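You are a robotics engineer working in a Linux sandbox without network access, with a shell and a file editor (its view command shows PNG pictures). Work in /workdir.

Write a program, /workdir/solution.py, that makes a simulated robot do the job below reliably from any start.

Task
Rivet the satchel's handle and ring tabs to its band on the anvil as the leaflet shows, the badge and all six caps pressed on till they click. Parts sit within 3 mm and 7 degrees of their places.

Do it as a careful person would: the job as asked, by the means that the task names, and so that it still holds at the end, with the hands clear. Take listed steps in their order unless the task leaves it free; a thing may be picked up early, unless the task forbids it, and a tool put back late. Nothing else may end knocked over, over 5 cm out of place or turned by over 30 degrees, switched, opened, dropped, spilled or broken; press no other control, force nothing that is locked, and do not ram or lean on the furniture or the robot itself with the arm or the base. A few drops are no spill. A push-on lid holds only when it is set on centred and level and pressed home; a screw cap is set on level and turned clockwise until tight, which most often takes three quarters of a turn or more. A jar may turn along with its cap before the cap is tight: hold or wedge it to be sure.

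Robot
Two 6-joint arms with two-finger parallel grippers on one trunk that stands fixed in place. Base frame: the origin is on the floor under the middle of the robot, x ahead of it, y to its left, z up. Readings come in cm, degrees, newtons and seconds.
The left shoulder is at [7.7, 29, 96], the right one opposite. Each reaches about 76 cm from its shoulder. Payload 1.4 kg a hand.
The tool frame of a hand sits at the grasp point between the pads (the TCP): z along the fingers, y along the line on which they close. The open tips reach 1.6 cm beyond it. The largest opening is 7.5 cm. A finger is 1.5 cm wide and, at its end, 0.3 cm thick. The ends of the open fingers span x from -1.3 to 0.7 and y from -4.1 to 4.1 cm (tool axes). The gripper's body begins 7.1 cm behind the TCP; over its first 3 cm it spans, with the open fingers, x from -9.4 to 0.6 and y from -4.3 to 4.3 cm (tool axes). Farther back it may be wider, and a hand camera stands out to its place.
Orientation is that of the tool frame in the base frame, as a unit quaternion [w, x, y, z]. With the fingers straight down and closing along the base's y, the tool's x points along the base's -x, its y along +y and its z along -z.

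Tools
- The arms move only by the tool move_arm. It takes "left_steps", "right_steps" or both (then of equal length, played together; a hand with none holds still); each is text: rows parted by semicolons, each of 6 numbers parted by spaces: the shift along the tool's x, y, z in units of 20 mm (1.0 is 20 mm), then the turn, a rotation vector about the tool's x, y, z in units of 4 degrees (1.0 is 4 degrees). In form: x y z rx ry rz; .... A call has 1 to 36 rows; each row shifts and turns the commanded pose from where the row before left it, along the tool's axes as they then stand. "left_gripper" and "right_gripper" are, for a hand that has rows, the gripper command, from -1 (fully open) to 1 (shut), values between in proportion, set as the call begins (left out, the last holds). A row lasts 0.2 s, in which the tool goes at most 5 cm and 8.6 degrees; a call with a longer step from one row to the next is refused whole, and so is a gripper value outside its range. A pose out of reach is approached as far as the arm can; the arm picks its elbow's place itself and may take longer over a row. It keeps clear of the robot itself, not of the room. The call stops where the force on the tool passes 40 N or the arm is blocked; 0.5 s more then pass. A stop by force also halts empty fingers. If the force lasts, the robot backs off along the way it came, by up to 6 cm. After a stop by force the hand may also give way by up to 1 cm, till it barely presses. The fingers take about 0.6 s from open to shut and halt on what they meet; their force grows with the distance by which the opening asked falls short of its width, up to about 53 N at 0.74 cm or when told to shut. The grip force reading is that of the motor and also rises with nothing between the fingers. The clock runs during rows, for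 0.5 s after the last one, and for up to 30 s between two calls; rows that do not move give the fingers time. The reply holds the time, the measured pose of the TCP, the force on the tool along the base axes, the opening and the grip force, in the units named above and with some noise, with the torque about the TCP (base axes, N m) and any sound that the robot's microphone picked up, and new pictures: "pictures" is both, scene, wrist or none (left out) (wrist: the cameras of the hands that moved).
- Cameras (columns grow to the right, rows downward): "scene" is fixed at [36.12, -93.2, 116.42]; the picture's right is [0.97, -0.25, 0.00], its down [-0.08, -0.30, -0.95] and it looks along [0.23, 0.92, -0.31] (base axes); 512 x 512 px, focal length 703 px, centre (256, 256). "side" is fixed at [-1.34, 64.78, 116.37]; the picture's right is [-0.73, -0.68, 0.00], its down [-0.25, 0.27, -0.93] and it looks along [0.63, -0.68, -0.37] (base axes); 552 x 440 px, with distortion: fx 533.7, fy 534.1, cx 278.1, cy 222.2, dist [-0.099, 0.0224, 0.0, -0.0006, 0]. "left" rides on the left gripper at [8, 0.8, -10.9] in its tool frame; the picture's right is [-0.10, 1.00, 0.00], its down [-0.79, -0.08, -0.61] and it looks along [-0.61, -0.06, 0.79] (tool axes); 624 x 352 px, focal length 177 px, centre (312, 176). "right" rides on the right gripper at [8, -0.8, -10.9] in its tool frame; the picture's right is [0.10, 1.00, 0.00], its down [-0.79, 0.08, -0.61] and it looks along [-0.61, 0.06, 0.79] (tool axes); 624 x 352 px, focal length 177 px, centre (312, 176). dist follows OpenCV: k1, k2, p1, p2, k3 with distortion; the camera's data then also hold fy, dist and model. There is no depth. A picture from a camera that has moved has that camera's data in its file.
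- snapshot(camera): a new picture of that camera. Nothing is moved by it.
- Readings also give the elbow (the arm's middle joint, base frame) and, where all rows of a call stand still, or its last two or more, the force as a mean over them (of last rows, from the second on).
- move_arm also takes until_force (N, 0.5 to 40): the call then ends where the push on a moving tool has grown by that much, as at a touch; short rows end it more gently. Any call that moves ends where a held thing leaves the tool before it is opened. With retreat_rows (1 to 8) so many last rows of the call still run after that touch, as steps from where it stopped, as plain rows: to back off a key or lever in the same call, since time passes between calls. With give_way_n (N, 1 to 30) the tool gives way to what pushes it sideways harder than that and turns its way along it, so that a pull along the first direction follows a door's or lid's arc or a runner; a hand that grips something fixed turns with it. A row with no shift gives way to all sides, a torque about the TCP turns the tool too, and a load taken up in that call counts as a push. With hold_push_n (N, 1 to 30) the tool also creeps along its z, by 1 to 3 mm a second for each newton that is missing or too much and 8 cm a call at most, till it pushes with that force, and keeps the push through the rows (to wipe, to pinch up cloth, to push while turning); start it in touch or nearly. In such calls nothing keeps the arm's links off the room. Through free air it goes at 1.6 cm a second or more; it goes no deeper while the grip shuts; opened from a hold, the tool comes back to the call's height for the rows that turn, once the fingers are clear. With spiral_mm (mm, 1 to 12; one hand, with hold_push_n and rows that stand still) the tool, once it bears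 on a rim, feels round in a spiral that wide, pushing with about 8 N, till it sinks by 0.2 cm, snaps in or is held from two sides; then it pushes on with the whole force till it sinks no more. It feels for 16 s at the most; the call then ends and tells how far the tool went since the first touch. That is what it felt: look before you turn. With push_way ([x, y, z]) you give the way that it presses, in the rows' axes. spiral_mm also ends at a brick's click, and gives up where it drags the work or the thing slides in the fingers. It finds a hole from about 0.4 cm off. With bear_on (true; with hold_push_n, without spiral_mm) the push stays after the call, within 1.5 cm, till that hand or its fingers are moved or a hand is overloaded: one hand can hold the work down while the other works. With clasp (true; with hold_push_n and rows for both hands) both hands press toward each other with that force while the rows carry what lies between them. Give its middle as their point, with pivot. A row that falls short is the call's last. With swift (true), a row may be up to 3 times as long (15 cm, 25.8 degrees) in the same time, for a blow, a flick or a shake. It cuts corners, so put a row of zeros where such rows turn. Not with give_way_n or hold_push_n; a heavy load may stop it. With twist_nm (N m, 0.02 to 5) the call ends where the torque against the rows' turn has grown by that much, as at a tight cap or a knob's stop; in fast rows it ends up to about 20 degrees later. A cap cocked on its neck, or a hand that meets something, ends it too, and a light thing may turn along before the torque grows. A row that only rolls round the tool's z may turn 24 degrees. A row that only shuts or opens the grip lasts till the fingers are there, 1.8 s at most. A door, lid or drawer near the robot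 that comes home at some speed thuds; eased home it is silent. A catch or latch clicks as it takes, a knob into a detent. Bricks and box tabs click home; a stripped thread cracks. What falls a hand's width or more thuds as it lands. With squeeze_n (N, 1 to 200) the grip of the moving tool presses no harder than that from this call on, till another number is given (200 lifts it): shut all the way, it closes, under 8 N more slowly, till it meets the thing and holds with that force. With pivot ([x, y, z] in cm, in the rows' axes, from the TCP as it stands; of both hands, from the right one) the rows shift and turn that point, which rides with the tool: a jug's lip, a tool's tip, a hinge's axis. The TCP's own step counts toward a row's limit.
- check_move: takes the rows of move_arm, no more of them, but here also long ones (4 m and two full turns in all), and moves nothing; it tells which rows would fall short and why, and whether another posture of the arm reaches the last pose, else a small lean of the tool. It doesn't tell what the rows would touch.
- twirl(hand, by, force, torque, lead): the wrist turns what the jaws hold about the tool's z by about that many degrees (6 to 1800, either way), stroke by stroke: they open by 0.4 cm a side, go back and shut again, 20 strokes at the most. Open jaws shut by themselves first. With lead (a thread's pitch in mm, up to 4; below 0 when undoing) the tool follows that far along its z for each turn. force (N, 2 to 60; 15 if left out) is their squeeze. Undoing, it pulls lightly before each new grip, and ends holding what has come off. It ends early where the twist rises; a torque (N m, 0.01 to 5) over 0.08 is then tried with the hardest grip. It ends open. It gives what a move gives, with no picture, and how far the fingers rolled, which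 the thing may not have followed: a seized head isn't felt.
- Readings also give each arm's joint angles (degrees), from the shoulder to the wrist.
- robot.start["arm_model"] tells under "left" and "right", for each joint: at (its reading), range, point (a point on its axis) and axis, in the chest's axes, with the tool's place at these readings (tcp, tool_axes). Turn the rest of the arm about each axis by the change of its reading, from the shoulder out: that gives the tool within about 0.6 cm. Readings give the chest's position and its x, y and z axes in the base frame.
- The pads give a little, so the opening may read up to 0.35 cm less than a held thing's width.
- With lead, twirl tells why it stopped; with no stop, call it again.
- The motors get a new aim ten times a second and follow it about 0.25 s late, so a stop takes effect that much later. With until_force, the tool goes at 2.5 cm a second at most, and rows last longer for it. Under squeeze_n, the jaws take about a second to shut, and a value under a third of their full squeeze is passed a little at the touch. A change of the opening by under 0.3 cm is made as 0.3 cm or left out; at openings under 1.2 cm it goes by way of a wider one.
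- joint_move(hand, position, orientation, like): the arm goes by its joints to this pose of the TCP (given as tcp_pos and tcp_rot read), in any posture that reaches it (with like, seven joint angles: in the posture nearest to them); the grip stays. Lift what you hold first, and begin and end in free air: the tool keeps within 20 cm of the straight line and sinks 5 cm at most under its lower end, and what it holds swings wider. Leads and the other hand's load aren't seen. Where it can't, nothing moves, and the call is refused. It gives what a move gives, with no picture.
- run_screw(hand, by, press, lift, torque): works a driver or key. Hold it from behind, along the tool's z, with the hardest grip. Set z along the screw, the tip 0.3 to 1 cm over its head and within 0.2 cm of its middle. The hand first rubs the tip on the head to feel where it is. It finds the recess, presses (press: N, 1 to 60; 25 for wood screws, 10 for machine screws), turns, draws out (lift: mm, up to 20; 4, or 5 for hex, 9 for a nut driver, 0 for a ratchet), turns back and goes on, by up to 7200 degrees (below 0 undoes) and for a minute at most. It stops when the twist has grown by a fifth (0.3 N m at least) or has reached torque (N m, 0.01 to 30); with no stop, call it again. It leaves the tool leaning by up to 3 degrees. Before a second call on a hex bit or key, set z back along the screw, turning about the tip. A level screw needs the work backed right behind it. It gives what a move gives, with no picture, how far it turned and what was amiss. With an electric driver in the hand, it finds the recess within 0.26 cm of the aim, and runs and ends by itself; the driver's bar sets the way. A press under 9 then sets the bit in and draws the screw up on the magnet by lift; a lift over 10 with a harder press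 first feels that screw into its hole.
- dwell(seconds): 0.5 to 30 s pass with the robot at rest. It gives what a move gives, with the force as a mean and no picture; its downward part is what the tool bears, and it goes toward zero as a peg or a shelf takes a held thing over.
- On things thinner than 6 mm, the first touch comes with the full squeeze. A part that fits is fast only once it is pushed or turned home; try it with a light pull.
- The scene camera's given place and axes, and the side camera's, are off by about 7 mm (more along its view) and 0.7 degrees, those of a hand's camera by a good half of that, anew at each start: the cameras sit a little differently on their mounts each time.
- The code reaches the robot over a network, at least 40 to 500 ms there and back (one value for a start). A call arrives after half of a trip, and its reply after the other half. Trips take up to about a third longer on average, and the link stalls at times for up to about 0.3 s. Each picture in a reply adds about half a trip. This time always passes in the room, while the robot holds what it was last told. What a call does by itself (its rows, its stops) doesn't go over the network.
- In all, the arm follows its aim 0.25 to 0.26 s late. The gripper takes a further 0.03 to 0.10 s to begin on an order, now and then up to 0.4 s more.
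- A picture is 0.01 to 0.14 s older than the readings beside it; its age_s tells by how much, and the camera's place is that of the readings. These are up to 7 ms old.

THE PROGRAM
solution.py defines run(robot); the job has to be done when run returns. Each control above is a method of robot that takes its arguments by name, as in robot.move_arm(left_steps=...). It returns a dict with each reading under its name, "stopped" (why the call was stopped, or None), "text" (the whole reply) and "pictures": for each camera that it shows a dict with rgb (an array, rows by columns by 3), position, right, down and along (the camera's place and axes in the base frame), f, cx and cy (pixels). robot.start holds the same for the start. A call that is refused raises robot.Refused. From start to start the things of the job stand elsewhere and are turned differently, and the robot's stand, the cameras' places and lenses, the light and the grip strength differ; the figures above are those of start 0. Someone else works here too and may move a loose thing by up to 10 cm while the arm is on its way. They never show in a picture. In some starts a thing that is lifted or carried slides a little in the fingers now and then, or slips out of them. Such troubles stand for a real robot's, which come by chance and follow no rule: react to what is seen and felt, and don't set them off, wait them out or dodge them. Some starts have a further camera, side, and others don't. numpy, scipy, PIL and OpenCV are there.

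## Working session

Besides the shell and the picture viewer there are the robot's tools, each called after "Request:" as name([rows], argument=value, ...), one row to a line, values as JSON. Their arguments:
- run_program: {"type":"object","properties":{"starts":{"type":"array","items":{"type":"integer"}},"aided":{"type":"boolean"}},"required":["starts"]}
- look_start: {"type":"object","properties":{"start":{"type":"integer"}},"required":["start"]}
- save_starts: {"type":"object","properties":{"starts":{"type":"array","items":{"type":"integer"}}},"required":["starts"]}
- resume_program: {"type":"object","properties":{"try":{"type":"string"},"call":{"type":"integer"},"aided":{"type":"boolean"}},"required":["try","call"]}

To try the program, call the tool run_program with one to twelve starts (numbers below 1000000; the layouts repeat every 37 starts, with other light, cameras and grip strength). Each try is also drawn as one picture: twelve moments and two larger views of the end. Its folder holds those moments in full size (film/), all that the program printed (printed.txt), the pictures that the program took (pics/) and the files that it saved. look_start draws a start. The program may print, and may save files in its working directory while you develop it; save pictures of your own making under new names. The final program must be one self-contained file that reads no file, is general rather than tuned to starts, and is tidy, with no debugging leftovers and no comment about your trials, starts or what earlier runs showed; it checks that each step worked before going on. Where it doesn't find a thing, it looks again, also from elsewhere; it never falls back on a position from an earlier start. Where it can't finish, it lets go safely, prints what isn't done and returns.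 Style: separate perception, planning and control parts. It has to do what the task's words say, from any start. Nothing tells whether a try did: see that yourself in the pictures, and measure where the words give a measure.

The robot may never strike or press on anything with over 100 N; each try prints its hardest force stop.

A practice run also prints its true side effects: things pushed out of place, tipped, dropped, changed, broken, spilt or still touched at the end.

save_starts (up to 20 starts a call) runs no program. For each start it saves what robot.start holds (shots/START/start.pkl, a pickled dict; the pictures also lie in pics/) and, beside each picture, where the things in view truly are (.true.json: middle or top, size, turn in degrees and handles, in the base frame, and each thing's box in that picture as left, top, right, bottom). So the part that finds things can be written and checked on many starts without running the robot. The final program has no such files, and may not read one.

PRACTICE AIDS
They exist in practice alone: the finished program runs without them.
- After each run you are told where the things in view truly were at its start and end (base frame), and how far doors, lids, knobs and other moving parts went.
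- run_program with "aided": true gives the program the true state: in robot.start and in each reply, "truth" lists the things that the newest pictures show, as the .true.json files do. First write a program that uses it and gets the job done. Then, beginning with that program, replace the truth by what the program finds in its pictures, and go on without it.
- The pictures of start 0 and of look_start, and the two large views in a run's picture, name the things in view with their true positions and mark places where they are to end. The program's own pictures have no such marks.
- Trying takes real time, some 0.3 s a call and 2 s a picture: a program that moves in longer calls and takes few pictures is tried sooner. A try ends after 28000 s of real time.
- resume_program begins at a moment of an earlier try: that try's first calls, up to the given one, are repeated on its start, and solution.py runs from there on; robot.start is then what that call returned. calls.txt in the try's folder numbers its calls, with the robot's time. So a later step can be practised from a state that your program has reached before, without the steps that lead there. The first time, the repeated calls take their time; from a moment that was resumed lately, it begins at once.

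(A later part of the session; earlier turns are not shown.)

```bash
cd /workdir && ls && wc -l src/*.py && cat mk.sh && cat src/10_geometry.py src/20_camera.py src/21_shapes.py src/22_parts.py
```

```text
__pycache__
dev
mk.sh
pics
runs
shots
solution.py
src
start0
tmp
   177 src/10_geometry.py
   344 src/20_camera.py
   195 src/21_shapes.py
    74 src/22_parts.py
   362 src/23_find.py
    18 src/24_scene.py
    78 src/25_scene.py
   137 src/26_survey.py
   332 src/30_plan.py
   195 src/40_arm.py
   330 src/50_hands.py
   308 src/60_job.py
  2550 total
#!/bin/sh
cd /workdir; cat src/*.py dev/harness.py dev/dbg.py "$@" > solution.py; python3 -m py_compile solution.py
python3 dev/lint.py solution.py
"""Rivets a satchel's handle and ring tabs to its band on the anvil.

The file has four parts: geometry, perception, planning and control; the job at the end ties
them together. Lengths are in cm, angles in degrees, and poses are 4 x 4 matrices.
"""
import collections
import contextlib
import functools
import heapq
import itertools

import cv2
import numpy as np
from scipy.linalg import block_diag
from scipy.spatial import ConvexHull
from scipy.spatial.transform import Rotation


class Trouble(Exception):
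    """A step did not work, but may when it is tried again."""


# =============================================================================================
# Geometry
# =============================================================================================

X, Y, Z = np.eye(3)


def norm(v):
    return np.linalg.norm(v, axis=-1)


def dot(a, b):
    return np.sum(a * b, -1)


def unit(v):
    return v / np.maximum(norm(v), 1e-12)[..., None]


def wrap(angle, period=360.0):
    return (angle + period / 2) % period - period / 2


def heading(v):
    return np.degrees(np.arctan2(v[1], v[0]))


def angle_between(a, b):
    return np.degrees(np.arctan2(norm(np.cross(a, b)), np.dot(a, b)))


def pose(place=(0, 0, 0), turn=(0, 0, 0)):
    """The pose with this origin and this rotation vector."""
    matrix = np.eye(4)
    matrix[:3, :3] = cv2.Rodrigues(np.radians(np.asarray(turn, float)))[0]
    matrix[:3, 3] = place
    return matrix


def frame(place, x, y, z):
    matrix = np.eye(4)
    matrix[:3] = np.column_stack([x, y, z, place])
    return matrix


def inverse(matrix):
    result = np.eye(4)
    result[:3, :3] = matrix[:3, :3].T
    result[:3, 3] = -matrix[:3, 3] @ matrix[:3, :3]
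    return result


def apply(matrix, points):
    return np.asarray(points) @ matrix[:3, :3].T + matrix[:3, 3]


def turn_of(matrix):
    return Rotation.from_matrix(matrix[..., :3, :3]).as_rotvec(degrees=True)


def tilt_of(matrix):
    return angle_between(matrix[:3, 2], Z)


def shifted(matrix, shift):
    return pose(shift) @ matrix


def nudged(matrix, twist):
    """The pose shifted by twist[:3] and turned about its own origin by twist[3:], in outer axes."""
    result = pose(turn=twist[3:]) @ matrix
    result[:3, 3] = matrix[:3, 3] + twist[:3]
    return result


def twist_between(start, end):
    """The twist that nudges start to end."""
    return np.r_[end[:3, 3] - start[:3, 3], turn_of(end @ inverse(start))]


def levelled(matrix, like):
    """The pose with the height and the tilt of another."""
    return nudged(like, twist_between(like, matrix) * [1, 1, 0, 0, 0, 1])


def pointing(place, yaw, tilt=0.0, lean=0.0):
    """A tool pose with the fingers down, tilted towards the heading yaw and leaning sideways."""
    return pose(place, yaw * Z) @ pose(turn=-lean * X) @ pose(turn=(180 - tilt) * Y)


class Kinematics:
    """The joints of one arm, as its readings describe them."""

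    LIMITS = np.array([[-148, 173], [-88, 118], [14, 175], [-88, 88], [2, 178], [-118, 118]])
    SHOULDER, UPPER_ARM, FOREARM, WRIST, FLANGE = 2.0, 26.4, (24.5, 6.0), 7.4, (4.4, 16.63)
    LEDGE = (9.5, -10.3)  # the x and z of its edge, from the arm's base

    def __init__(self, hand, chest):
        self.sign = 1 if hand == "right" else -1
        self.base = np.asarray(chest) + [6.0, -30.0 * self.sign, 0]

    def chain(self, joints):
        """The tool's pose, and each joint's axis and a point on it."""
        links = [((0, 0, 0), self.sign * Z, 0), (self.SHOULDER * X, Y, 0),
                 (self.UPPER_ARM * Z, Y, 90), ((self.FOREARM[0], 0, self.FOREARM[1]), Y, 90),
                 (-self.WRIST * Z, -self.sign * X, 90), ((0, 0, 0), -self.sign * Z, 0)]
        link, axes, points = pose(self.base), [], []
        for (offset, axis, zero), angle in zip(links, joints):
            link = link @ pose(offset, axis * (angle - zero))
            axes.append(link[:3, :3] @ axis)
            points.append(link[:3, 3])
        tool = link @ pose((-self.FLANGE[0], 0, -self.FLANGE[1]), 180 * Y)
        return tool, np.array(axes), np.array(points)

    def tool(self, joints):
        return self.chain(joints)[0]

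    def joints(self, tool):
        """The joint angles for one or many tool poses; with the arm stretched out if too far."""
        x, _, z, place = np.moveaxis(tool[..., :3, :], -1, 0)
        wrist = place - self.FLANGE[0] * x - self.FLANGE[1] * z - self.base
        swing = np.arctan2(wrist[..., 1], wrist[..., 0])
        out = np.stack([np.cos(swing), np.sin(swing), 0 * swing], -1)
        pitch = np.arctan2(dot(z, out), z[..., 2]) % (2 * np.pi)
        lean = np.arcsin(np.clip(z[..., 1] * out[..., 0] - z[..., 0] * out[..., 1], -1, 1))
        back = np.cos(pitch)[..., None] * out - np.sin(pitch)[..., None] * Z
        roll = np.arctan2(dot(np.cross(back, x), z), dot(back, x))
        u = dot(wrist, out) - self.SHOULDER - self.WRIST * np.sin(pitch)
        v = wrist[..., 2] - self.WRIST * np.cos(pitch)
        a, b = self.UPPER_ARM, np.hypot(*self.FOREARM)
        bend = np.arccos(np.clip((u * u + v * v - a * a - b * b) / (2 * a * b), -1, 1))
        lift = np.arctan2(u, v) - np.arctan2(b * np.sin(bend), a + b * np.cos(bend))
        elbow = bend + np.arctan2(self.FOREARM[1], self.FOREARM[0])
        return np.degrees(np.stack([self.sign * swing, lift, elbow, pitch - lift - elbow,
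                                    np.pi / 2 - self.sign * lean, self.sign * roll], -1))

    def margins(self, joints):
        """How far each joint is from its limits."""
        return np.minimum(joints - self.LIMITS[:, 0], self.LIMITS[:, 1] - joints)

    def trunk_gap(self, tool):
        """How far the camera, the gripper and the fingers are from the ledge at the trunk's front."""
        balls = np.array([(8.8, -0.8 * self.sign, -12.2, 1), (-4.2, 0, -8.3, 1), (-1, 0, -1.4, 1)])
        beyond = balls @ tool[..., [0, 2], :].swapaxes(-1, -2) - self.base[[0, 2]] - self.LEDGE
        return np.min(norm(np.maximum(beyond, 0)) + np.minimum(beyond.max(-1), 0) - [2, 8.3, 3.6], -1)

    def loads(self, joints):
        """The torque of the arm's own weight on each joint, in N m."""
        tool, axes, points = self.chain(joints)
        masses = np.array([0, 1.2, 1.0, 0.45, 0.4, 0.7])
        centres = np.array([points[0], points[1:3].mean(0), points[2:4].mean(0), points[3],
                            points[4], points[4] + 7 * tool[:3, 2]])
        beyond = np.triu(np.ones((6, 6))) * masses
        levers = beyond @ centres - beyond.sum(1)[:, None] * points
        return 0.0981 * (axes[:, 1] * levers[:, 0] - axes[:, 0] * levers[:, 1])


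# =============================================================================================
# Perception
# =============================================================================================

TABLE = 74.0
FINGER_END = 1.6


class Eye:
    """The camera of one hand, and what is known of how its true pose differs from the read one.

    The differences are joint offsets, the joints' sag under the arm's weight, the camera's seat
    on its mount, and a shift of the whole arm.
    """

    SPREAD = np.r_[0.4, 0.8, 0.7, 2, 1.5, 2.5, 0.04, 0.07, 0.3, 0.5, [0.08] * 3, [0.2] * 3, 1, 0.4, 0.4]
    SAG = np.array([0.06, 0.08, 0.3, 0.7])  # degrees per N m

    def __init__(self, hand, start):
        self.hand = hand
        self.kinematics = Kinematics(hand, start["chest position"])
        self.grip = inverse(read_camera(start["pictures"][hand])) @ read_tool(start, hand)  # in the camera's axes
        self.errors = np.zeros(len(self.SPREAD))
        self.lash = np.zeros(6)  # how far the joints trail their motors at present
        self.bench, self.white = pose((45, 0, TABLE)), None  # where to take the table's colour, and the last one

    def bend(self, joints):
        """How far the true joint angles are from the read ones."""
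        sag = (self.SAG + self.errors[6:10]) * self.kinematics.loads(joints)[1:5]
        return self.errors[:6] + np.r_[0, sag, 0]

    def seat(self):
        return inverse(self.grip) @ pose(self.errors[10:13], self.errors[13:16])

    def camera(self, joints, slack=0):
        """The true camera pose, and how it is nudged by each joint and by each of the errors."""
        tool, axes, points = self.kinematics.chain(joints + self.bend(joints) + slack)
        camera = tool @ self.seat()
        by_joint = np.c_[np.radians(np.cross(axes, camera[:3, 3] - points)), axes].T
        by_sag = by_joint[:, 1:5] * self.kinematics.loads(joints)[1:5]
        by_errors = np.c_[by_joint, by_sag, np.kron(np.eye(2), camera[:3, :3]), np.eye(6, 3)]
        return shifted(camera, self.errors[16:]), by_joint, by_errors

    def fingers(self, joints):
        """The true pose of the fingers at these joint readings."""
        tool = self.kinematics.tool(joints + self.bend(joints))
        return shifted(tool @ self.seat() @ self.grip, self.errors[16:])

    def joints_for(self, fingers):
        """The joint readings at which the fingers truly have this pose."""
        tool = shifted(fingers, -self.errors[16:]) @ inverse(self.seat() @ self.grip)
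        true = self.kinematics.joints(tool)
        return true - self.bend(true - self.errors[:6])


def read_tool(reply, hand):
    turn = Rotation.from_quat(np.roll(reply[hand + "_tcp_rot"], -1))
    return pose(reply[hand + "_tcp_pos"], turn.as_rotvec(degrees=True))


def read_camera(picture):
    axes = np.column_stack([picture["right"], picture["down"], picture["along"]])
    return pose(picture["position"], turn_of(axes))


def hull(points):
    return cv2.convexHull(np.asarray(points, np.float32), returnPoints=False)[:, 0]


def fill(mask, outline, value=1):
    corners = np.round(np.clip(outline, -2000, 2000) * 16).astype(np.int32)
    cv2.fillConvexPoly(mask, corners[hull(outline)], value, shift=4)


def finger_solids(opening):
    """The two fingers in the tool frame, each as a stack of convex pieces."""
    # height above the tip, x of the slanted edge, y of the inner and of the outer face
    sections = [(0, -0.52, 0.0, 0.27), (2.64, -2.77, 0.07, 0.75), (5, -5.03, 0.27, 1.74),
                (6.4, -9.4, 0.3, 2.1), (8.7, -9.4, 0.3, 2.5)]
    return [np.array([(x, side * (opening / 2 + y), FINGER_END - height)
                      for height, edge, *faces in pair for x in (edge, 0.7) for y in faces])
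            for pair in zip(sections, sections[1:]) for side in (-1, 1)]


class View:
    """One picture of a hand camera, white-balanced on the table."""

    SLACK = np.array([0.07, 0.04, 0.06, 0.06, 0.07, 0.07])  # how far the joints may be from the model

    def __init__(self, eye, reply):
        picture = reply["pictures"][eye.hand]
        self.eye = eye
        self.focal = picture["f"]
        self.centre = np.array([picture["cx"], picture["cy"]]) - 0.5
        self.opening = reply[eye.hand + "_grip_width"]
        self.joints = eye.kinematics.joints(read_tool(reply, eye.hand)) + eye.lash
        self.slack = np.zeros(6)
        self.update()
        self.raw = picture["rgb"]
        self.balance()

    def balance(self):
        self.clear = self.beside_gripper()
        self.white = self.table_colour()

    def update(self):
        self.camera, self.by_slack, self.by_errors = self.eye.camera(self.joints, self.slack)

    @property
    def fingers(self):
        return self.camera @ self.eye.grip

    def pixels(self, seen):
        """The pixels of points given in the camera's axes."""
        return seen[..., :2] / np.maximum(seen[..., 2:], 0.5) * self.focal + self.centre

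    def project(self, points):
        return self.pixels(apply(inverse(self.camera), points))

    def rays(self, pixels):
        flat = (np.asarray(pixels) - self.centre) / self.focal
        return np.concatenate([flat, np.ones_like(flat[..., :1])], -1) @ self.camera[:3, :3].T

    def on_level(self, pixels, level):
        """The points at this height that the pixels show."""
        rays = self.rays(pixels)
        depth = (level - self.camera[2, 3]) / np.minimum(rays[..., 2:], -1e-3)
        return self.camera[:3, 3] + rays * depth

    def scale(self, points):
        """Pixels per cm at these points."""
        return self.focal / np.maximum((points - self.camera[:3, 3]) @ self.camera[:3, 2], 0.5)

    def beside_gripper(self, margin=2):
        mask = np.zeros(self.raw.shape[:2], np.uint8)
        body = np.array(list(itertools.product((-9.4, 0.7), (-4.6, 4.6), (-6.8, -10.0))))
        for solid in finger_solids(self.opening) + [body]:
            fill(mask, self.pixels(apply(self.eye.grip, solid)))
        return 1 - cv2.dilate(mask, np.ones((2 * margin + 1,) * 2, np.uint8))

    def table_colour(self):
        """The commonest greyish colour where the table should be."""
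        rows, columns = np.nonzero(self.clear[::4, ::4])
        spots = apply(inverse(self.eye.bench), self.on_level(np.c_[columns, rows] * 4.0, TABLE))
        colours = self.raw[rows * 4, columns * 4].astype(np.float32) + 1
        tint = np.log(colours[:, 2] / colours[:, 0])
        keep = np.all(abs(spots - 5 * Y) < (21, 35, np.inf), 1) & (abs(tint - 0.12) < 0.2) & (colours[:, 1] > 55)
        if keep.sum() < 50:
            return np.full(3, 130, np.float32) if self.eye.white is None else self.eye.white
        self.eye.white = np.median(colours[keep], 0)
        return self.eye.white

    def plain(self):
        """The picture without thin light lines, such as stitches."""
        return cv2.morphologyEx(self.raw, cv2.MORPH_OPEN, cv2.getStructuringElement(cv2.MORPH_ELLIPSE, (5, 5)))

    def values(self, name, pixels, stitched=False):
        return channel(sample(self.plain if stitched else self.raw, pixels) / self.white, name)

    def shows(self, points):
        return sample(self.clear, self.project(points), cv2.INTER_NEAREST) > 0


def channel(colours, name):
    """White-balanced colours as "rgb", "grey", "red", "gold" or "brass"; the table is 1 or 0.
    Gold tells the metal from leather best, and brass puts its outline most truly."""
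    red, green, blue = np.moveaxis(colours, -1, 0)
    if name == "grey":
        return (red + green + blue) / 3
    if name == "red":
        return (red - green) / (red + green + 0.15)
    if name == "gold":
        return 2 * ((green - blue) / (green + blue + 0.15) - 1.2 * channel(colours, "red"))
    if name == "brass":
        return (1.5 * green - 0.5 * red - blue) / (channel(colours, "grey") + 0.25)
< truncated lines 384-532 >
...w.eye for other in done)
        done.append(view)
        eyes = list({other.eye: 0 for other in done})
        pairs = []
        if marks and len(pixels):
            pairs = match_patterns(view.on_level(pixels, TABLE + 0.5), np.array([m.place for m in marks]),
                                   8.0 if known < 2 else 3.0)
        if pairs:
            adjust(sightings + [sight(view, marks[j], pixels[i]) for i, j in pairs], marks, done, eyes, 4.0, 4)
        for pixel in pixels:
            gaps = [norm(view.project(mark.place) - pixel) for mark in marks]
            if not gaps or min(gaps) > 3 + 0.4 * view.scale(view.on_level(pixel, TABLE)):
                marks.append(Body(None, pose(view.on_level(pixel, TABLE + 0.45)), (5, 5, 0.3, 0, 0, 0)))
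                gaps.append(0)
            sightings.append(sight(view, marks[np.argmin(gaps)], pixel))
        adjust(sightings, marks, done, eyes, 1.0, 2)
    adjust(sightings, marks, done, eyes, 0.7, 4)
    return marks, sightings


# A look names a channel, whether it is high (1), low (-1) or just different (0) inside an
# outline, and whether stitches run beside that.
Look = collections.namedtuple("Look", "channel sign stitched", defaults=[False])
LIGHT, DARK, GOLD, RED, ANY = Look("grey", 1), Look("grey", -1), Look("brass", 1), Look("red", 1), Look("rgb", 0)
BROWN, TAN = Look("grey", -1, True), Look("red", 1, True)


class Piece:
    """A convex piece of a shape; one with no look only hides things."""

    def __init__(self, corners, look=None, solid=True):
        self.corners, self.look = np.array(corners, float), look
        self.planes = np.unique(ConvexHull(self.corners).equations.round(6), axis=0) if solid else None

    def crossed(self, origin, points, margin):
        """How far along each sight line (1 is at the point) it enters the piece; inf if never."""
        gap = -(self.planes[:, :3] @ origin + self.planes[:, 3] - margin)
        rate = (points - origin) @ self.planes[:, :3].T
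        share = gap / np.where(abs(rate) < 1e-9, 1e-9, rate)
        enter = np.where(rate <= -1e-9, share, 0).max(1)
        return np.where(enter < np.where(rate > -1e-9, share, np.inf).min(1), enter, np.inf)


def prism(outline, *levels):
    return np.vstack([np.c_[outline, np.full(len(outline), level)] for level in levels])


def circle(radius, x=0.0, y=0.0, count=16):
    angles = np.arange(count) * 2 * np.pi / count
    return np.c_[np.cos(angles), np.sin(angles)] * radius + [x, y]


def rectangle(half_length, half_width, corner=0.0):
    signs = np.array([(1, 1), (-1, 1), (-1, -1), (1, -1)])
    centres = signs * [half_length - corner, half_width - corner]
    return np.vstack([circle(corner, *centre, count=16 if corner else 1) for centre in centres])


def turned(*profile):
    """The corners of a round piece, from (radius, height) pairs."""
    return np.vstack([prism(circle(radius), level) for radius, level in profile])


def outer_frame(view, body):
    return view.fingers @ body.pose if body.holder is view.eye else body.pose


def hidden(view, points, blockers, margin=0.0):
    """Which of the points lie behind one of the bodies."""
    result, origin = np.zeros(len(points), bool), view.camera[:3, 3]
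    for blocker in blockers:
        if blocker.holder in (None, view.eye):
            result |= blocker.shape.hides(outer_frame(view, blocker), origin, points, margin)
    return result


def outline_samples(view, body, blockers=(), spacing=2.0):
    """Yields each look with the visible points of its outlines, their pixels and outward normals."""
    placed = outer_frame(view, body)
    to_camera = inverse(view.camera) @ placed
    origin = inverse(to_camera)[:3, 3]
    margin = 1.0 / view.scale(placed[:3, 3])
    blockers = [blocker for blocker in blockers if blocker is not body]
    for piece in body.shape.pieces:
        seen = apply(to_camera, piece.corners)
        if piece.look is None or seen[:, 2].min() < 1.5:
            continue
        order = hull(view.pixels(seen))
        corners, seen = piece.corners[order], seen[order]
        sides = np.roll(view.pixels(seen), -1, 0) - view.pixels(seen)
        lengths = np.maximum(norm(sides), 1e-6)
        count = int(np.clip(lengths.sum() / spacing, 10, 700))
        run = (np.arange(count) + 0.5) / count * lengths.sum()
        side = np.searchsorted(np.cumsum(lengths), run)
        after = (side + 1) % len(corners)
        share = 1 - (np.cumsum(lengths)[side] - run) / lengths[side]
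        share = share * seen[side, 2] / (share * seen[side, 2] + (1 - share) * seen[after, 2])
        points = corners[side] + share[:, None] * (corners[after] - corners[side])
        normals = unit(sides[side])[:, ::-1] * [1, -1]
        pixels = view.pixels(apply(to_camera, points))
        keep = np.all([sample(view.clear, pixels + step * normals, cv2.INTER_NEAREST) for step in (-2, 2)], 0)
        if piece.look == GOLD and norm(placed[:3, 3] - view.fingers[:3, 3]) < 6:
            hand = Body(gripper(round(view.opening, 1), False), view.fingers)
            beside = (pixels + step * normals for step in (-0.5, 1.8))
            depths = apply(to_camera, points)[:, 2:] + 0.3
            keep = ~np.any([hidden(view, view.camera[:3, 3] + view.rays(spots) * depths, [hand], 0.03)
                            for spots in beside], 0)
        for other in body.shape.solids:
            if other is not piece and keep.any():
                if other.look == piece.look and piece.planes is not None:
                    keep &= np.isinf(other.crossed(origin, points, 0.5 * margin))
                else:
                    keep &= other.crossed(origin, points, -0.02) > 0.995
        if keep.any():
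            nearer = points + 0.4 * unit(origin - points)
            keep &= ~hidden(view, apply(placed, nearer), blockers, min(margin, 0.12))
        if keep.any():
            yield piece.look, points[keep], pixels[keep], normals[keep]


def contrast(look, inside, outside):
    """How strongly pairs of samples of a channel show an outline with this look."""
    return np.maximum(look.sign * (inside - outside), 0) if look.sign else norm(inside - outside) / np.sqrt(3)


def trace(view, body, reach=2.0, blockers=(), noise=0.6):
    """Finds the body's outlines within about reach pixels of where its pose puts them."""
    steps = np.arange(-np.ceil(reach + 2.5), np.ceil(reach + 2.5) + 0.1, 0.5)
    found = [(np.zeros((0, 3)), np.zeros((0, 2)), np.zeros((0, 2)), np.zeros(0))]
    for look, points, pixels, normals in outline_samples(view, body, blockers):
        spots = pixels[:, None] + steps[:, None] * normals[:, None]
        sideways = normals[:, None, ::-1] * [0.7, -0.7]
        profile = sum(view.values(look.channel, spots + k * sideways, look.stitched) for k in (-1, 0, 1)) / 3
        change = contrast(look, profile[:, :-3], profile[:, 3:])
        offsets = (steps[:-3] + steps[3:]) / 2
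        peak = np.argmax(change * np.exp(-0.5 * (offsets / reach) ** 2) * (abs(offsets) <= reach + 0.5), 1)
        near = abs(offsets - offsets[peak, None]) <= 1.6
        strength = np.max(change * near, 1) + 1e-6
        weight = np.maximum(change - 0.5 * strength[:, None], 0) * near + 1e-9
        shift = weight @ offsets / weight.sum(1)
        found.append((points, normals, pixels + shift[:, None] * normals,
                      np.where(strength > 0.04, noise * np.hypot(1, 0.08 / strength), np.inf)))
    return Sighting(view, body, *map(np.concatenate, zip(*found)))


def match_of(sightings):
    """The share of the outlines that was found where the body's pose puts them."""
    return sum(sighting.hits().sum() for sighting in sightings) / max(sum(len(s.points) for s in sightings), 8)


def belies(view, body, blockers, enough):
    """Whether a view should show enough points of the body's outlines, and most are not there."""
    sighting = trace(view, body, 1.5, blockers)
    print('  belies', len(sighting.points), '%.2f' % match_of([sighting]))  #D
    return len(sighting.points) > enough and match_of([sighting]) < 0.4


def least_match(sightings, body):
    """As match_of, but of the outlines that fix the body along its x or its y, whichever do worse."""
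    weights = np.vstack([(sighting.linearise()[2][:, :3] @ body.pose[:3, :2]) ** 2 for sighting in sightings])
    hits = np.concatenate([sighting.hits() for sighting in sightings])
    return np.min(hits @ weights / np.maximum(weights.sum(0), 1e-9))


def edge_points(corners, spacing=0.3):
    """Points along the edges of a convex piece."""
    solid = ConvexHull(corners)
    points = [corners[solid.vertices]]
    for face, (triangle, neighbours) in enumerate(zip(solid.simplices, solid.neighbors)):
        for opposite, other in enumerate(neighbours):
            if face < other and solid.equations[face, :3] @ solid.equations[other, :3] < 0.999:
                start, end = corners[np.delete(triangle, opposite)]
                points.append(np.linspace(start, end, int(norm(end - start) / spacing) + 2)[1:-1])
    points = np.vstack(points)
    return points[np.unique((points / (0.7 * spacing)).round(), axis=0, return_index=True)[1]]


class Shape:
    """The convex pieces of a kind of thing, in its own frame."""

    def __init__(self, name, pieces):
        self.name, self.pieces = name, pieces
        self.solids = [piece for piece in pieces if piece.planes is not None]
        self.corners = np.vstack([piece.corners for piece in pieces])
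        self.outermost = self.corners[ConvexHull(self.corners).vertices]
        self.middle = (self.corners.min(0) + self.corners.max(0)) / 2
        self.radius = norm(self.corners - self.middle).max()
        self.edges = np.vstack([edge_points(piece.corners) for piece in self.solids])

    def hides(self, placed, origin, points, margin):
        """Which of the points lie behind the shape at this pose, as seen from the origin."""
        start, ends = apply(inverse(placed), origin), apply(inverse(placed), points)
        if norm(np.cross(unit(ends - start), self.middle - start)).min() > self.radius + margin:
            return np.zeros(len(points), bool)
        return np.any([piece.crossed(start, ends, margin) < 1 for piece in self.solids], 0)

    def distance(self, points):
        """Roughly how far the nearest of the points is from the shape; below zero inside it."""
        points = points[np.all((points > self.corners.min(0) - 1.5) & (points < self.corners.max(0) + 1.5), 1)]
        return min((points @ piece.planes[:, :3].T + piece.planes[:, 3]).max(1).min(initial=1.5)
                   for piece in self.solids)


def holes(places, radius, level, look):
    return [Piece(prism(circle(radius, x), level), look, solid=False) for x in places]


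def tube(path, radii, look):
    """A bent tube along a path in the x-z plane."""
    normals = unit(np.gradient(path, axis=0, edge_order=2)) @ [[0, 0, 1], [-1, 0, 0]]
    rings = [(x, 0, z) + circle(radius, count=12) @ [Y, normal]
             for (x, z), normal, radius in zip(path, normals, radii)]
    return [Piece(np.vstack(pair), look) for pair in zip(rings, rings[1:])]


# The things of the job, each with its origin in the middle of its underside.
POST_PLACES = np.array([-12.1, -9.6, -7.5, 7.5, 9.6, 12.1])  # along the anvil
ANVIL_PLATE, ANVIL_TOP, BLOCK_TOP, RACK_TOP, STAND_TOP = 0.8, 2.6, 1.2, 2.0, 1.4
DIMPLE_DEPTH, POST_HEAD, POST_LENGTH, PIN_LENGTH = 0.2, 0.15, 1.55, 0.3
STRIP_THICKNESS, BAND_THICKNESS, FOOT_THICKNESS = 0.15, 0.3, 0.35
RING = 1.58  # from a tab's hole, which is its origin, to its ring

ANVIL = Shape("anvil", [
    Piece(prism(rectangle(14.87, 3.19, 0.1), 0, 0.6), DARK),
    Piece(prism(rectangle(14.09, 1.12), 0.6, 2.5)),
    Piece(prism(rectangle(14.09, 1.12, 0.15), 2.5), LIGHT, solid=False),
    *(Piece(prism(circle(0.36, x, y), 0.9), LIGHT, solid=False) for x in (-13.6, 13.6) for y in (-2.2, 2.2))])
BLOCK = Shape("rivet block", [Piece(prism(rectangle(6, 8, 0.2), 0, BLOCK_TOP), RED)])
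RACK = Shape("rack", [
    Piece(prism(rectangle(8.9, 6.5), 0, 0.55), RED),
    *(Piece(prism(rectangle(0.45, 6.2) + (x, 0), 0.55, RACK_TOP), ANY) for x in (-5.55, 5.55))])
STAND = Shape("badge stand", [
    Piece(prism(rectangle(2.41, 1.81), 0, 0.37), RED), Piece(prism(rectangle(0.6, 0.5), 0.37, STAND_TOP))])
STRIP = Shape("strip", [
    Piece(prism(rectangle(13.4, 1.39, 0.6), 0, STRIP_THICKNESS), ANY),
    *holes(POST_PLACES, 0.285, STRIP_THICKNESS, ANY)])
BAND = Shape("band", [
    Piece(prism(rectangle(14.2, 2.03, 1.05), 0, BAND_THICKNESS), TAN),
    *holes(POST_PLACES, 0.28, BAND_THICKNESS, DARK), *holes((-1.1, 1.1), 0.2, BAND_THICKNESS, DARK)])
BADGE = Shape("badge", [
    Piece(np.vstack([prism(circle(1, count=24) * (1.98, 0.89), 0, 0.38), prism(circle(1, count=24) * (1.7, 0.7), 0.55)])),
    Piece(prism(circle(1, count=4) * (1.33, 0.525), 0.56), DARK, solid=False),
    *(Piece(prism(circle(0.12, x, count=6), -PIN_LENGTH, 0)) for x in (-1.1, 1.1))])
POST = Shape("post", [
    Piece(turned((0.53, 0), (0.53, POST_HEAD)), GOLD),
    Piece(turned((0.18, 0.05), (0.18, 1.36), (0.11, POST_LENGTH)), GOLD)])
CAP = Shape("cap", [Piece(turned((0.57, 0), (0.57, 0.65), (0.48, 0.8), (0.3, 0.89), (0.05, 0.93)), GOLD)])
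ROUND = (POST, CAP)


def handle_pieces():
    run = np.linspace(-1, 1, 15)
    swell = np.cos(run * np.pi / 2)
    path = np.c_[6.26 * run + 0.49 * np.sin(run * np.pi), 4.46 * swell]
    feet = [Piece(prism(rectangle(2.49, 1.17, 0.6) + (x, 0), 0, FOOT_THICKNESS), BROWN) for x in (-8.09, 8.09)]
    return [*feet, *holes(POST_PLACES[1:5], 0.28, FOOT_THICKNESS, ANY), *tube(path, 0.475 + 0.385 * swell, BROWN)]


def tab_pieces():
    bow = np.radians(np.linspace(0, 180, 9))
    path = np.vstack([(1.33, 0.41), np.c_[1.33 * np.cos(bow), 1.53 + 1.3 * np.sin(bow)], (-1.33, 0.41)])
    ring = [Piece(apply(pose(RING * X, 90 * Z), piece.corners), GOLD) for piece in tube(path, [0.17] * 11, GOLD)]
    roll = Piece(apply(pose((RING, 0, 0.43), 90 * X), prism(circle(0.43), -1, 1)), BROWN)
    plate = Piece(prism(rectangle(1.26, 1.0, 0.4) + (0.34, 0), 0, FOOT_THICKNESS), BROWN)
    return [plate, *holes([0], 0.28, FOOT_THICKNESS, ANY), roll, *ring]


TALL = HANDLE, TAB = Shape("handle", handle_pieces()), Shape("ring tab", tab_pieces())


@functools.cache
def gripper(opening, with_camera=True):
    """The gripper in the tool frame."""
    body = list(itertools.product((-9.4, 1.0), (-4.6, 4.6), (-7.1, -16)))
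    camera = list(itertools.product((7.6, 10.0), (-2.0, 2.0), (-10.4, -13.6)))
    return Shape("gripper", [Piece(corners) for corners in finger_solids(opening) + [body] + [camera] * with_camera])


def filled(hand):
    """A gripper with the room between its fingers counted as part of it."""
    *fingers, body, camera = hand.pieces
    return Shape(hand.name, [Piece(np.vstack([a.corners, b.corners])) for a, b in zip(fingers[::2], fingers[1::2])]
                 + [body, camera])


LOOKING = 5.0  # the opening of a hand that only looks
LOOKING_HAND = filled(gripper(LOOKING))
```

```bash
cd /workdir && cat src/60_job.py
```

```text
# =============================================================================================
# The job
# =============================================================================================

POST_TIP = POST_LENGTH - DIMPLE_DEPTH  # above the anvil's top

# How far a part sinks unforced when it has found its place, and how much of that proves it.
SINKINGS = {POST: (DIMPLE_DEPTH, 0.11), BADGE: (0.16, 0.07), CAP: (0.4, 0.2)}


class Job:
    """Fills the slots in the leaflet's order, and checks each step before the next."""

    PATIENCE = 14  # tries and recoveries for one step

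    def __init__(self, robot):
        self.hands = Hands(robot)
        self.snaps = 0  # how many had been heard when the last step was done
        self.steps = leaflet_steps()
        self.slots = [slot for step in self.steps for slot in step]
        self.scene = self.planner = None

    # ---- Knowing where the parts are

    def survey(self):
        views = self.hands.tour()
        self.scene = self.hands.scene = read_scene(views)
        self.planner = self.hands.planner = Planner(self.scene, [arm.eye for arm in self.hands.arms.values()])
        for place in self.planner.sweep_places():
            views += self.hands.look_round(self.planner.lookout(place), 2)
        self.scene.hints = []
        self.take_stock(views)
        recalibrate(self.scene, views)
        dump(dict(sc=self.scene, V=views), 'survey.pkl'); stock(self)  #D
        self.search(self.scene.anvil.place)

    def take_stock(self, views):
        """Looks in the views for all the missing parts, and closely at the doubtful ones."""
        plan = Plan(views, self.scene.bench, [self.scene.anvil, *self.scene.placed])
        find_missing_parts(self.scene, plan)
        for _ in range(3):
            find_missing_rivets(self.scene, plan)
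            if not self.scene.doubtful():
                break
            for body in self.scene.doubtful():
                self.examine(body)

    def search(self, place):
        """Looks for the missing parts, first round a place and then farther off, until all are found."""
        scene = self.scene
        places = [place, *sorted(self.planner.sweep_places(), key=lambda other: norm(other - place))]
        views, visited = [], []
        while places and len(visited) < 12 and not scene.complete():
            hints = [hint for hint in scene.hints if all(norm((hint - spot)[:2]) > 4 for spot in visited)]
            visited.append(hints[0] if hints else places.pop(0))
            views += self.hands.look_round(self.planner.lookout(visited[-1]), 3)
            if views:
                self.take_stock(views)
        if not scene.complete():
            self.take_stock(views + self.hands.tour())
        for body in sorted(scene.ghosts, key=scene.ghosts.get, reverse=True):
            if scene.ghosts[body] > 0.4 and scene.missing(body.shape):
                scene.loose.append(body)
        scene.hints, scene.ghosts = [], {}
        stock(self)  #D

    def examine(self, body):
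        """Looks closely at a loose post or cap, to be sure what it is and how it lies; tells whether it is there."""
        blockers = self.scene.standing(body)
        views = self.hands.look_round(body.middle, 3, [body])
        score, found = reidentify(body, views, blockers) if views else (0, body)
        if score > 0.4 and found.shape is CAP and 35 < tilt_of(found.pose) < 140 and all(
                bore_shows(view, found) < 0.4 for view in views):
            views += self.hands.look_round(found.middle, 1, [body], found.pose[:3, 2])
            score, found = reidentify(found, views, blockers)
        print('EXAMINED', describe((min(body.certainty, 9), body)), '->', describe((score, found)), len(views), TR(self.hands.arm, found), 'call', self.hands.arm.robot.n)  #D
        self.scene.forget(body)
        if score > 0.7:
            self.scene.loose.append(found)
        else:
            self.scene.ghosts[found] = score
        return score > 0.7

    # ---- Moving the parts

    def relay(self, body, transfers):
        """Moves a part to another place on the table."""
        transfer = self.hands.first_possible(transfers)
        if transfer is None:
            raise Trouble("no hand gets at a %s" % body.shape.name)
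        print('RELAY', plan_text(body, transfer), 'tilt %.0f -> %.0f' % (tilt_of(body.pose), tilt_of(transfer.goal)))  #D
        self.hands.pick(body, transfer)
        self.release_slot(body)
        self.deposit()

    def deposit(self):
        """Sets the held part down at its goal on the table, and sees how it has come to rest."""
        body = self.hands.held
        self.hands.carry()
        self.hands.set_down()
        if body.shape in ROUND and not self.examine(body):
            self.search(body.place)

    def put_away(self):
        """Lays the held part aside."""
        hands, transfer = self.hands, self.hands.transfer
        hands.check_grip()
        self.release_slot(hands.held)
        options = self.planner.returns(hands.held, transfer.start, [transfer.grasp])
        transfer.goal = transfer.start
        hands.transfer = hands.first_possible(option for option in options if option.eye is transfer.eye) or transfer
        self.deposit()

    def release_slot(self, body):
        """Counts a part as loose."""
        self.scene.forget(body)
        self.scene.loose.append(body)
        for slot in self.slots:
            if slot.part is body:
                slot.part, slot.done = None, False

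    def shift(self, body, goals, attempt):
        """Stands a fallen part up, or moves an upright one to where it gets to the goals more easily."""
        fallen = tilt_of(body.pose) > 35
        self.relay(body, self.planner.rightings(body, 5 + 8 * attempt) if fallen else self.planner.stopovers(body, goals))

    def clear_anvil(self):
        for _ in range(6):
            for body in self.planner.in_the_way()[:1]:
                goals = [goal for slot in self.slots if slot.shape is body.shape for goal in slot.goals(self.scene)]
                self.shift(body, goals, 0)

    def take_for(self, slot):
        """Takes up the part that suits the slot best, after moving it about if need be."""
        goals = slot.goals(self.scene)
        for attempt in range(7):
            parts = [slot.part] if slot.part else [body for body in self.scene.loose if body.shape is slot.shape]
            upright = [body for body in parts if tilt_of(body.pose) <= 35]
            if not parts:
                self.search(self.scene.anvil.place)
            elif not upright:
                self.shift(parts[0], goals, attempt)
            else:
                costs = self.planner.prospects([body.pose for body in upright], goals, grasps_of(slot.shape))
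                upright = [upright[k] for k in np.argsort(costs)[:3]]
                options = heapq.merge(*(self.planner.deliveries(body, goals) for body in upright), key=lambda t: t.cost)
                transfer = self.hands.first_possible(options)
                if transfer is None or transfer.cost > (30 if slot.shape is BADGE else 9):
                    stopover = next(self.planner.stopovers(upright[0], goals), None)
                    if transfer is None or attempt < 2 and stopover and stopover.cost + 4 < transfer.cost:
                        self.shift(upright[0], goals, attempt)
                        continue
                body = next(body for body in upright if body.pose is transfer.start)
                print('PLAN', str(slot)[4:25], plan_text(body, transfer))  #D
                self.hands.pick(body, transfer)
                return self.release_slot(body)
        raise Trouble("no %s can be taken up" % slot.shape.name)

    def fit(self, slot):
        """Puts the held part in its slot and lets it go."""
        hands, body, anvil = self.hands, self.hands.held, self.scene.anvil.pose

        def above(height):
            return lambda: shifted(slot.home(self.scene, hands.transfer.goal), height * Z)

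        hands.carry(-2.5 * anvil[:3, 1] * (slot.shape in (STRIP, BAND)))
        if slot.shape in SINKINGS:
            depth, enough = SINKINGS[slot.shape]
            hands.insert(above(depth), depth, enough)
            if slot.shape is CAP:
                hands.press_held()
        else:
            hands.thread(above(POST_TIP - slot.height), slot.ends)
            hands.arm.reach(hands.carrying(above({STRIP: 0.6, BAND: 0.4}.get(slot.shape, 0.1))()))
        hands.let_go()
        self.scene.loose.remove(body)
        self.scene.placed.append(body)
        slot.part = body

    # ---- Checking

    def look_at(self, slots):
        """Near views of the parts of neighbouring slots, or of both ends of a long one."""
        middle = np.mean([slot.along for slot in slots])
        places = [(middle, 3)] if slots[0].shape.radius < 5 else [(-9.6, 2), (9.6, 2)]
        views = [view for along, count in places for view in self.hands.look_round(
            self.scene.on_anvil(along, slots[0].height + 0.5)[:3, 3], count, [slot.part for slot in slots])]
        if not views:
            raise Trouble("%s cannot be looked at" % slots[0])
        return views

    def inspect(self, slots, views):
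        """Returns those of the slots whose parts do not sit well."""
        homes = [slot.home(self.scene, slot.part.pose) for slot in slots]
        for slot, home in zip(slots, homes):
            slot.part.pose = home
        askew, lost = [], []
        for slot, home in zip(slots, homes):
            there = measure(slot.part, home, views, self.scene.bodies())
            print(' RESULT', str(slot)[4:25], 'q %.2f' % slot.part.match, twist_between(home, slot.part.pose), TR(self.hands.arm, slot.part), 'call', self.hands.arm.robot.n)  #D
            if not there:
                lost.append(slot.part)
            elif sits_well(slot.part, home, slot.ends):
                measure_level(slot.part, home, views, self.scene.bodies())
            else:
                askew.append(slot)
        if lost:
            raise Astray(lost, homes[0][:3, 3])
        return askew

    def posts_stand(self, slot, views):
        """Whether all the posts show through the holes of this slot's part."""
        posts = [anchor.part for anchor in slot.anchors]
        for post in posts:
            measure_level(post, post.pose, views, self.scene.bodies())
        print(' POSTS', [gleams(post, views) for post in posts])  #D
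        return all(gleams(post, views) for post in posts)

    # ---- The steps

    def fill_slots(self, slots):
        for slot in slots:
            self.take_for(slot)
            self.fit(slot)

    def check(self, slots):
        """Tells whether the parts of a step are right; mends those that are not."""
        first = slots[0]
        if first.proud and self.hands.snaps > self.snaps:
            return True
        views = self.look_at(slots)
        askew = self.inspect(slots, views)
        if first.shape is STRIP and (askew or not self.posts_stand(first, views)):
            self.relay(first.part, self.planner.returns(first.part, first.part.pose, grasps_of(STRIP)))
            raise Trouble("the strip does not go over the posts")
        self.fill_slots(askew)
        return not askew and (not first.proud or self.hands.press_home(first.part))

    def try_step(self, slots):
        if slots[0].shape is STRIP:
            self.clear_anvil()
        self.fill_slots([slot for slot in slots if slot.part is None])
        if self.check(slots):
            self.snaps = self.hands.snaps
            for slot in slots:
                slot.done = True
                if slot.proud:
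                    slot.part.pose = shifted(slot.home(self.scene, slot.part.pose), -slot.proud * Z)
            print('STEP DONE', slots[0], 'call', self.hands.arm.robot.n, 'real %.0f' % (_time.time() - T0))  #D

    def recover(self, trouble):
        """Frees the hand, finds what has gone astray, and has bare posts checked again."""
        print('TROUBLE', trouble, 'call', self.hands.arm.robot.n)  #D
        self.hands.arm.lift(3)
        if isinstance(trouble, Astray):
            for body in trouble.bodies:
                self.release_slot(body)
                self.scene.forget(body)
        if self.hands.held:
            self.put_away()
        if not any(slot.shape is STRIP and slot.part for slot in self.slots):
            for slot in self.slots:
                slot.done = False
        if isinstance(trouble, Astray):
            self.search(trouble.place)

    def work(self):
        self.survey()
        trouble, setbacks = None, collections.Counter()
        while not all(slot.done for slot in self.slots):
            step = next(step for step in self.steps if not all(slot.done for slot in step))
            try:
                if trouble:
                    self.recover(trouble)
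                else:
                    self.try_step(step)
                trouble = None
            except Trouble as new:
                trouble = new
            setbacks[step[0]] += not step[0].done
            if setbacks[step[0]] > self.PATIENCE:
                raise trouble or Trouble("%s does not stay in its place" % step[0])

    def leave(self):
        """Lets go of what is held and takes the hands away."""
        for _ in range(3):
            with contextlib.suppress(Trouble):
                self.hands.arm.lift(3)
                if self.hands.held:
                    self.put_away()
                return self.hands.park()


def run(robot):
    robot = Recorder(robot)  #D
    job = Job(robot)
    try:
        job.work()
    except Trouble as trouble:
        print("Stopped: %s." % trouble)
    except Exception: print(_tb.format_exc())  #D
    dump(dict(job=job), 'end.pkl')  #D
    job.leave()
    for slot in job.slots:
        if not slot.done:
            print("Not done: %s." % slot)
```

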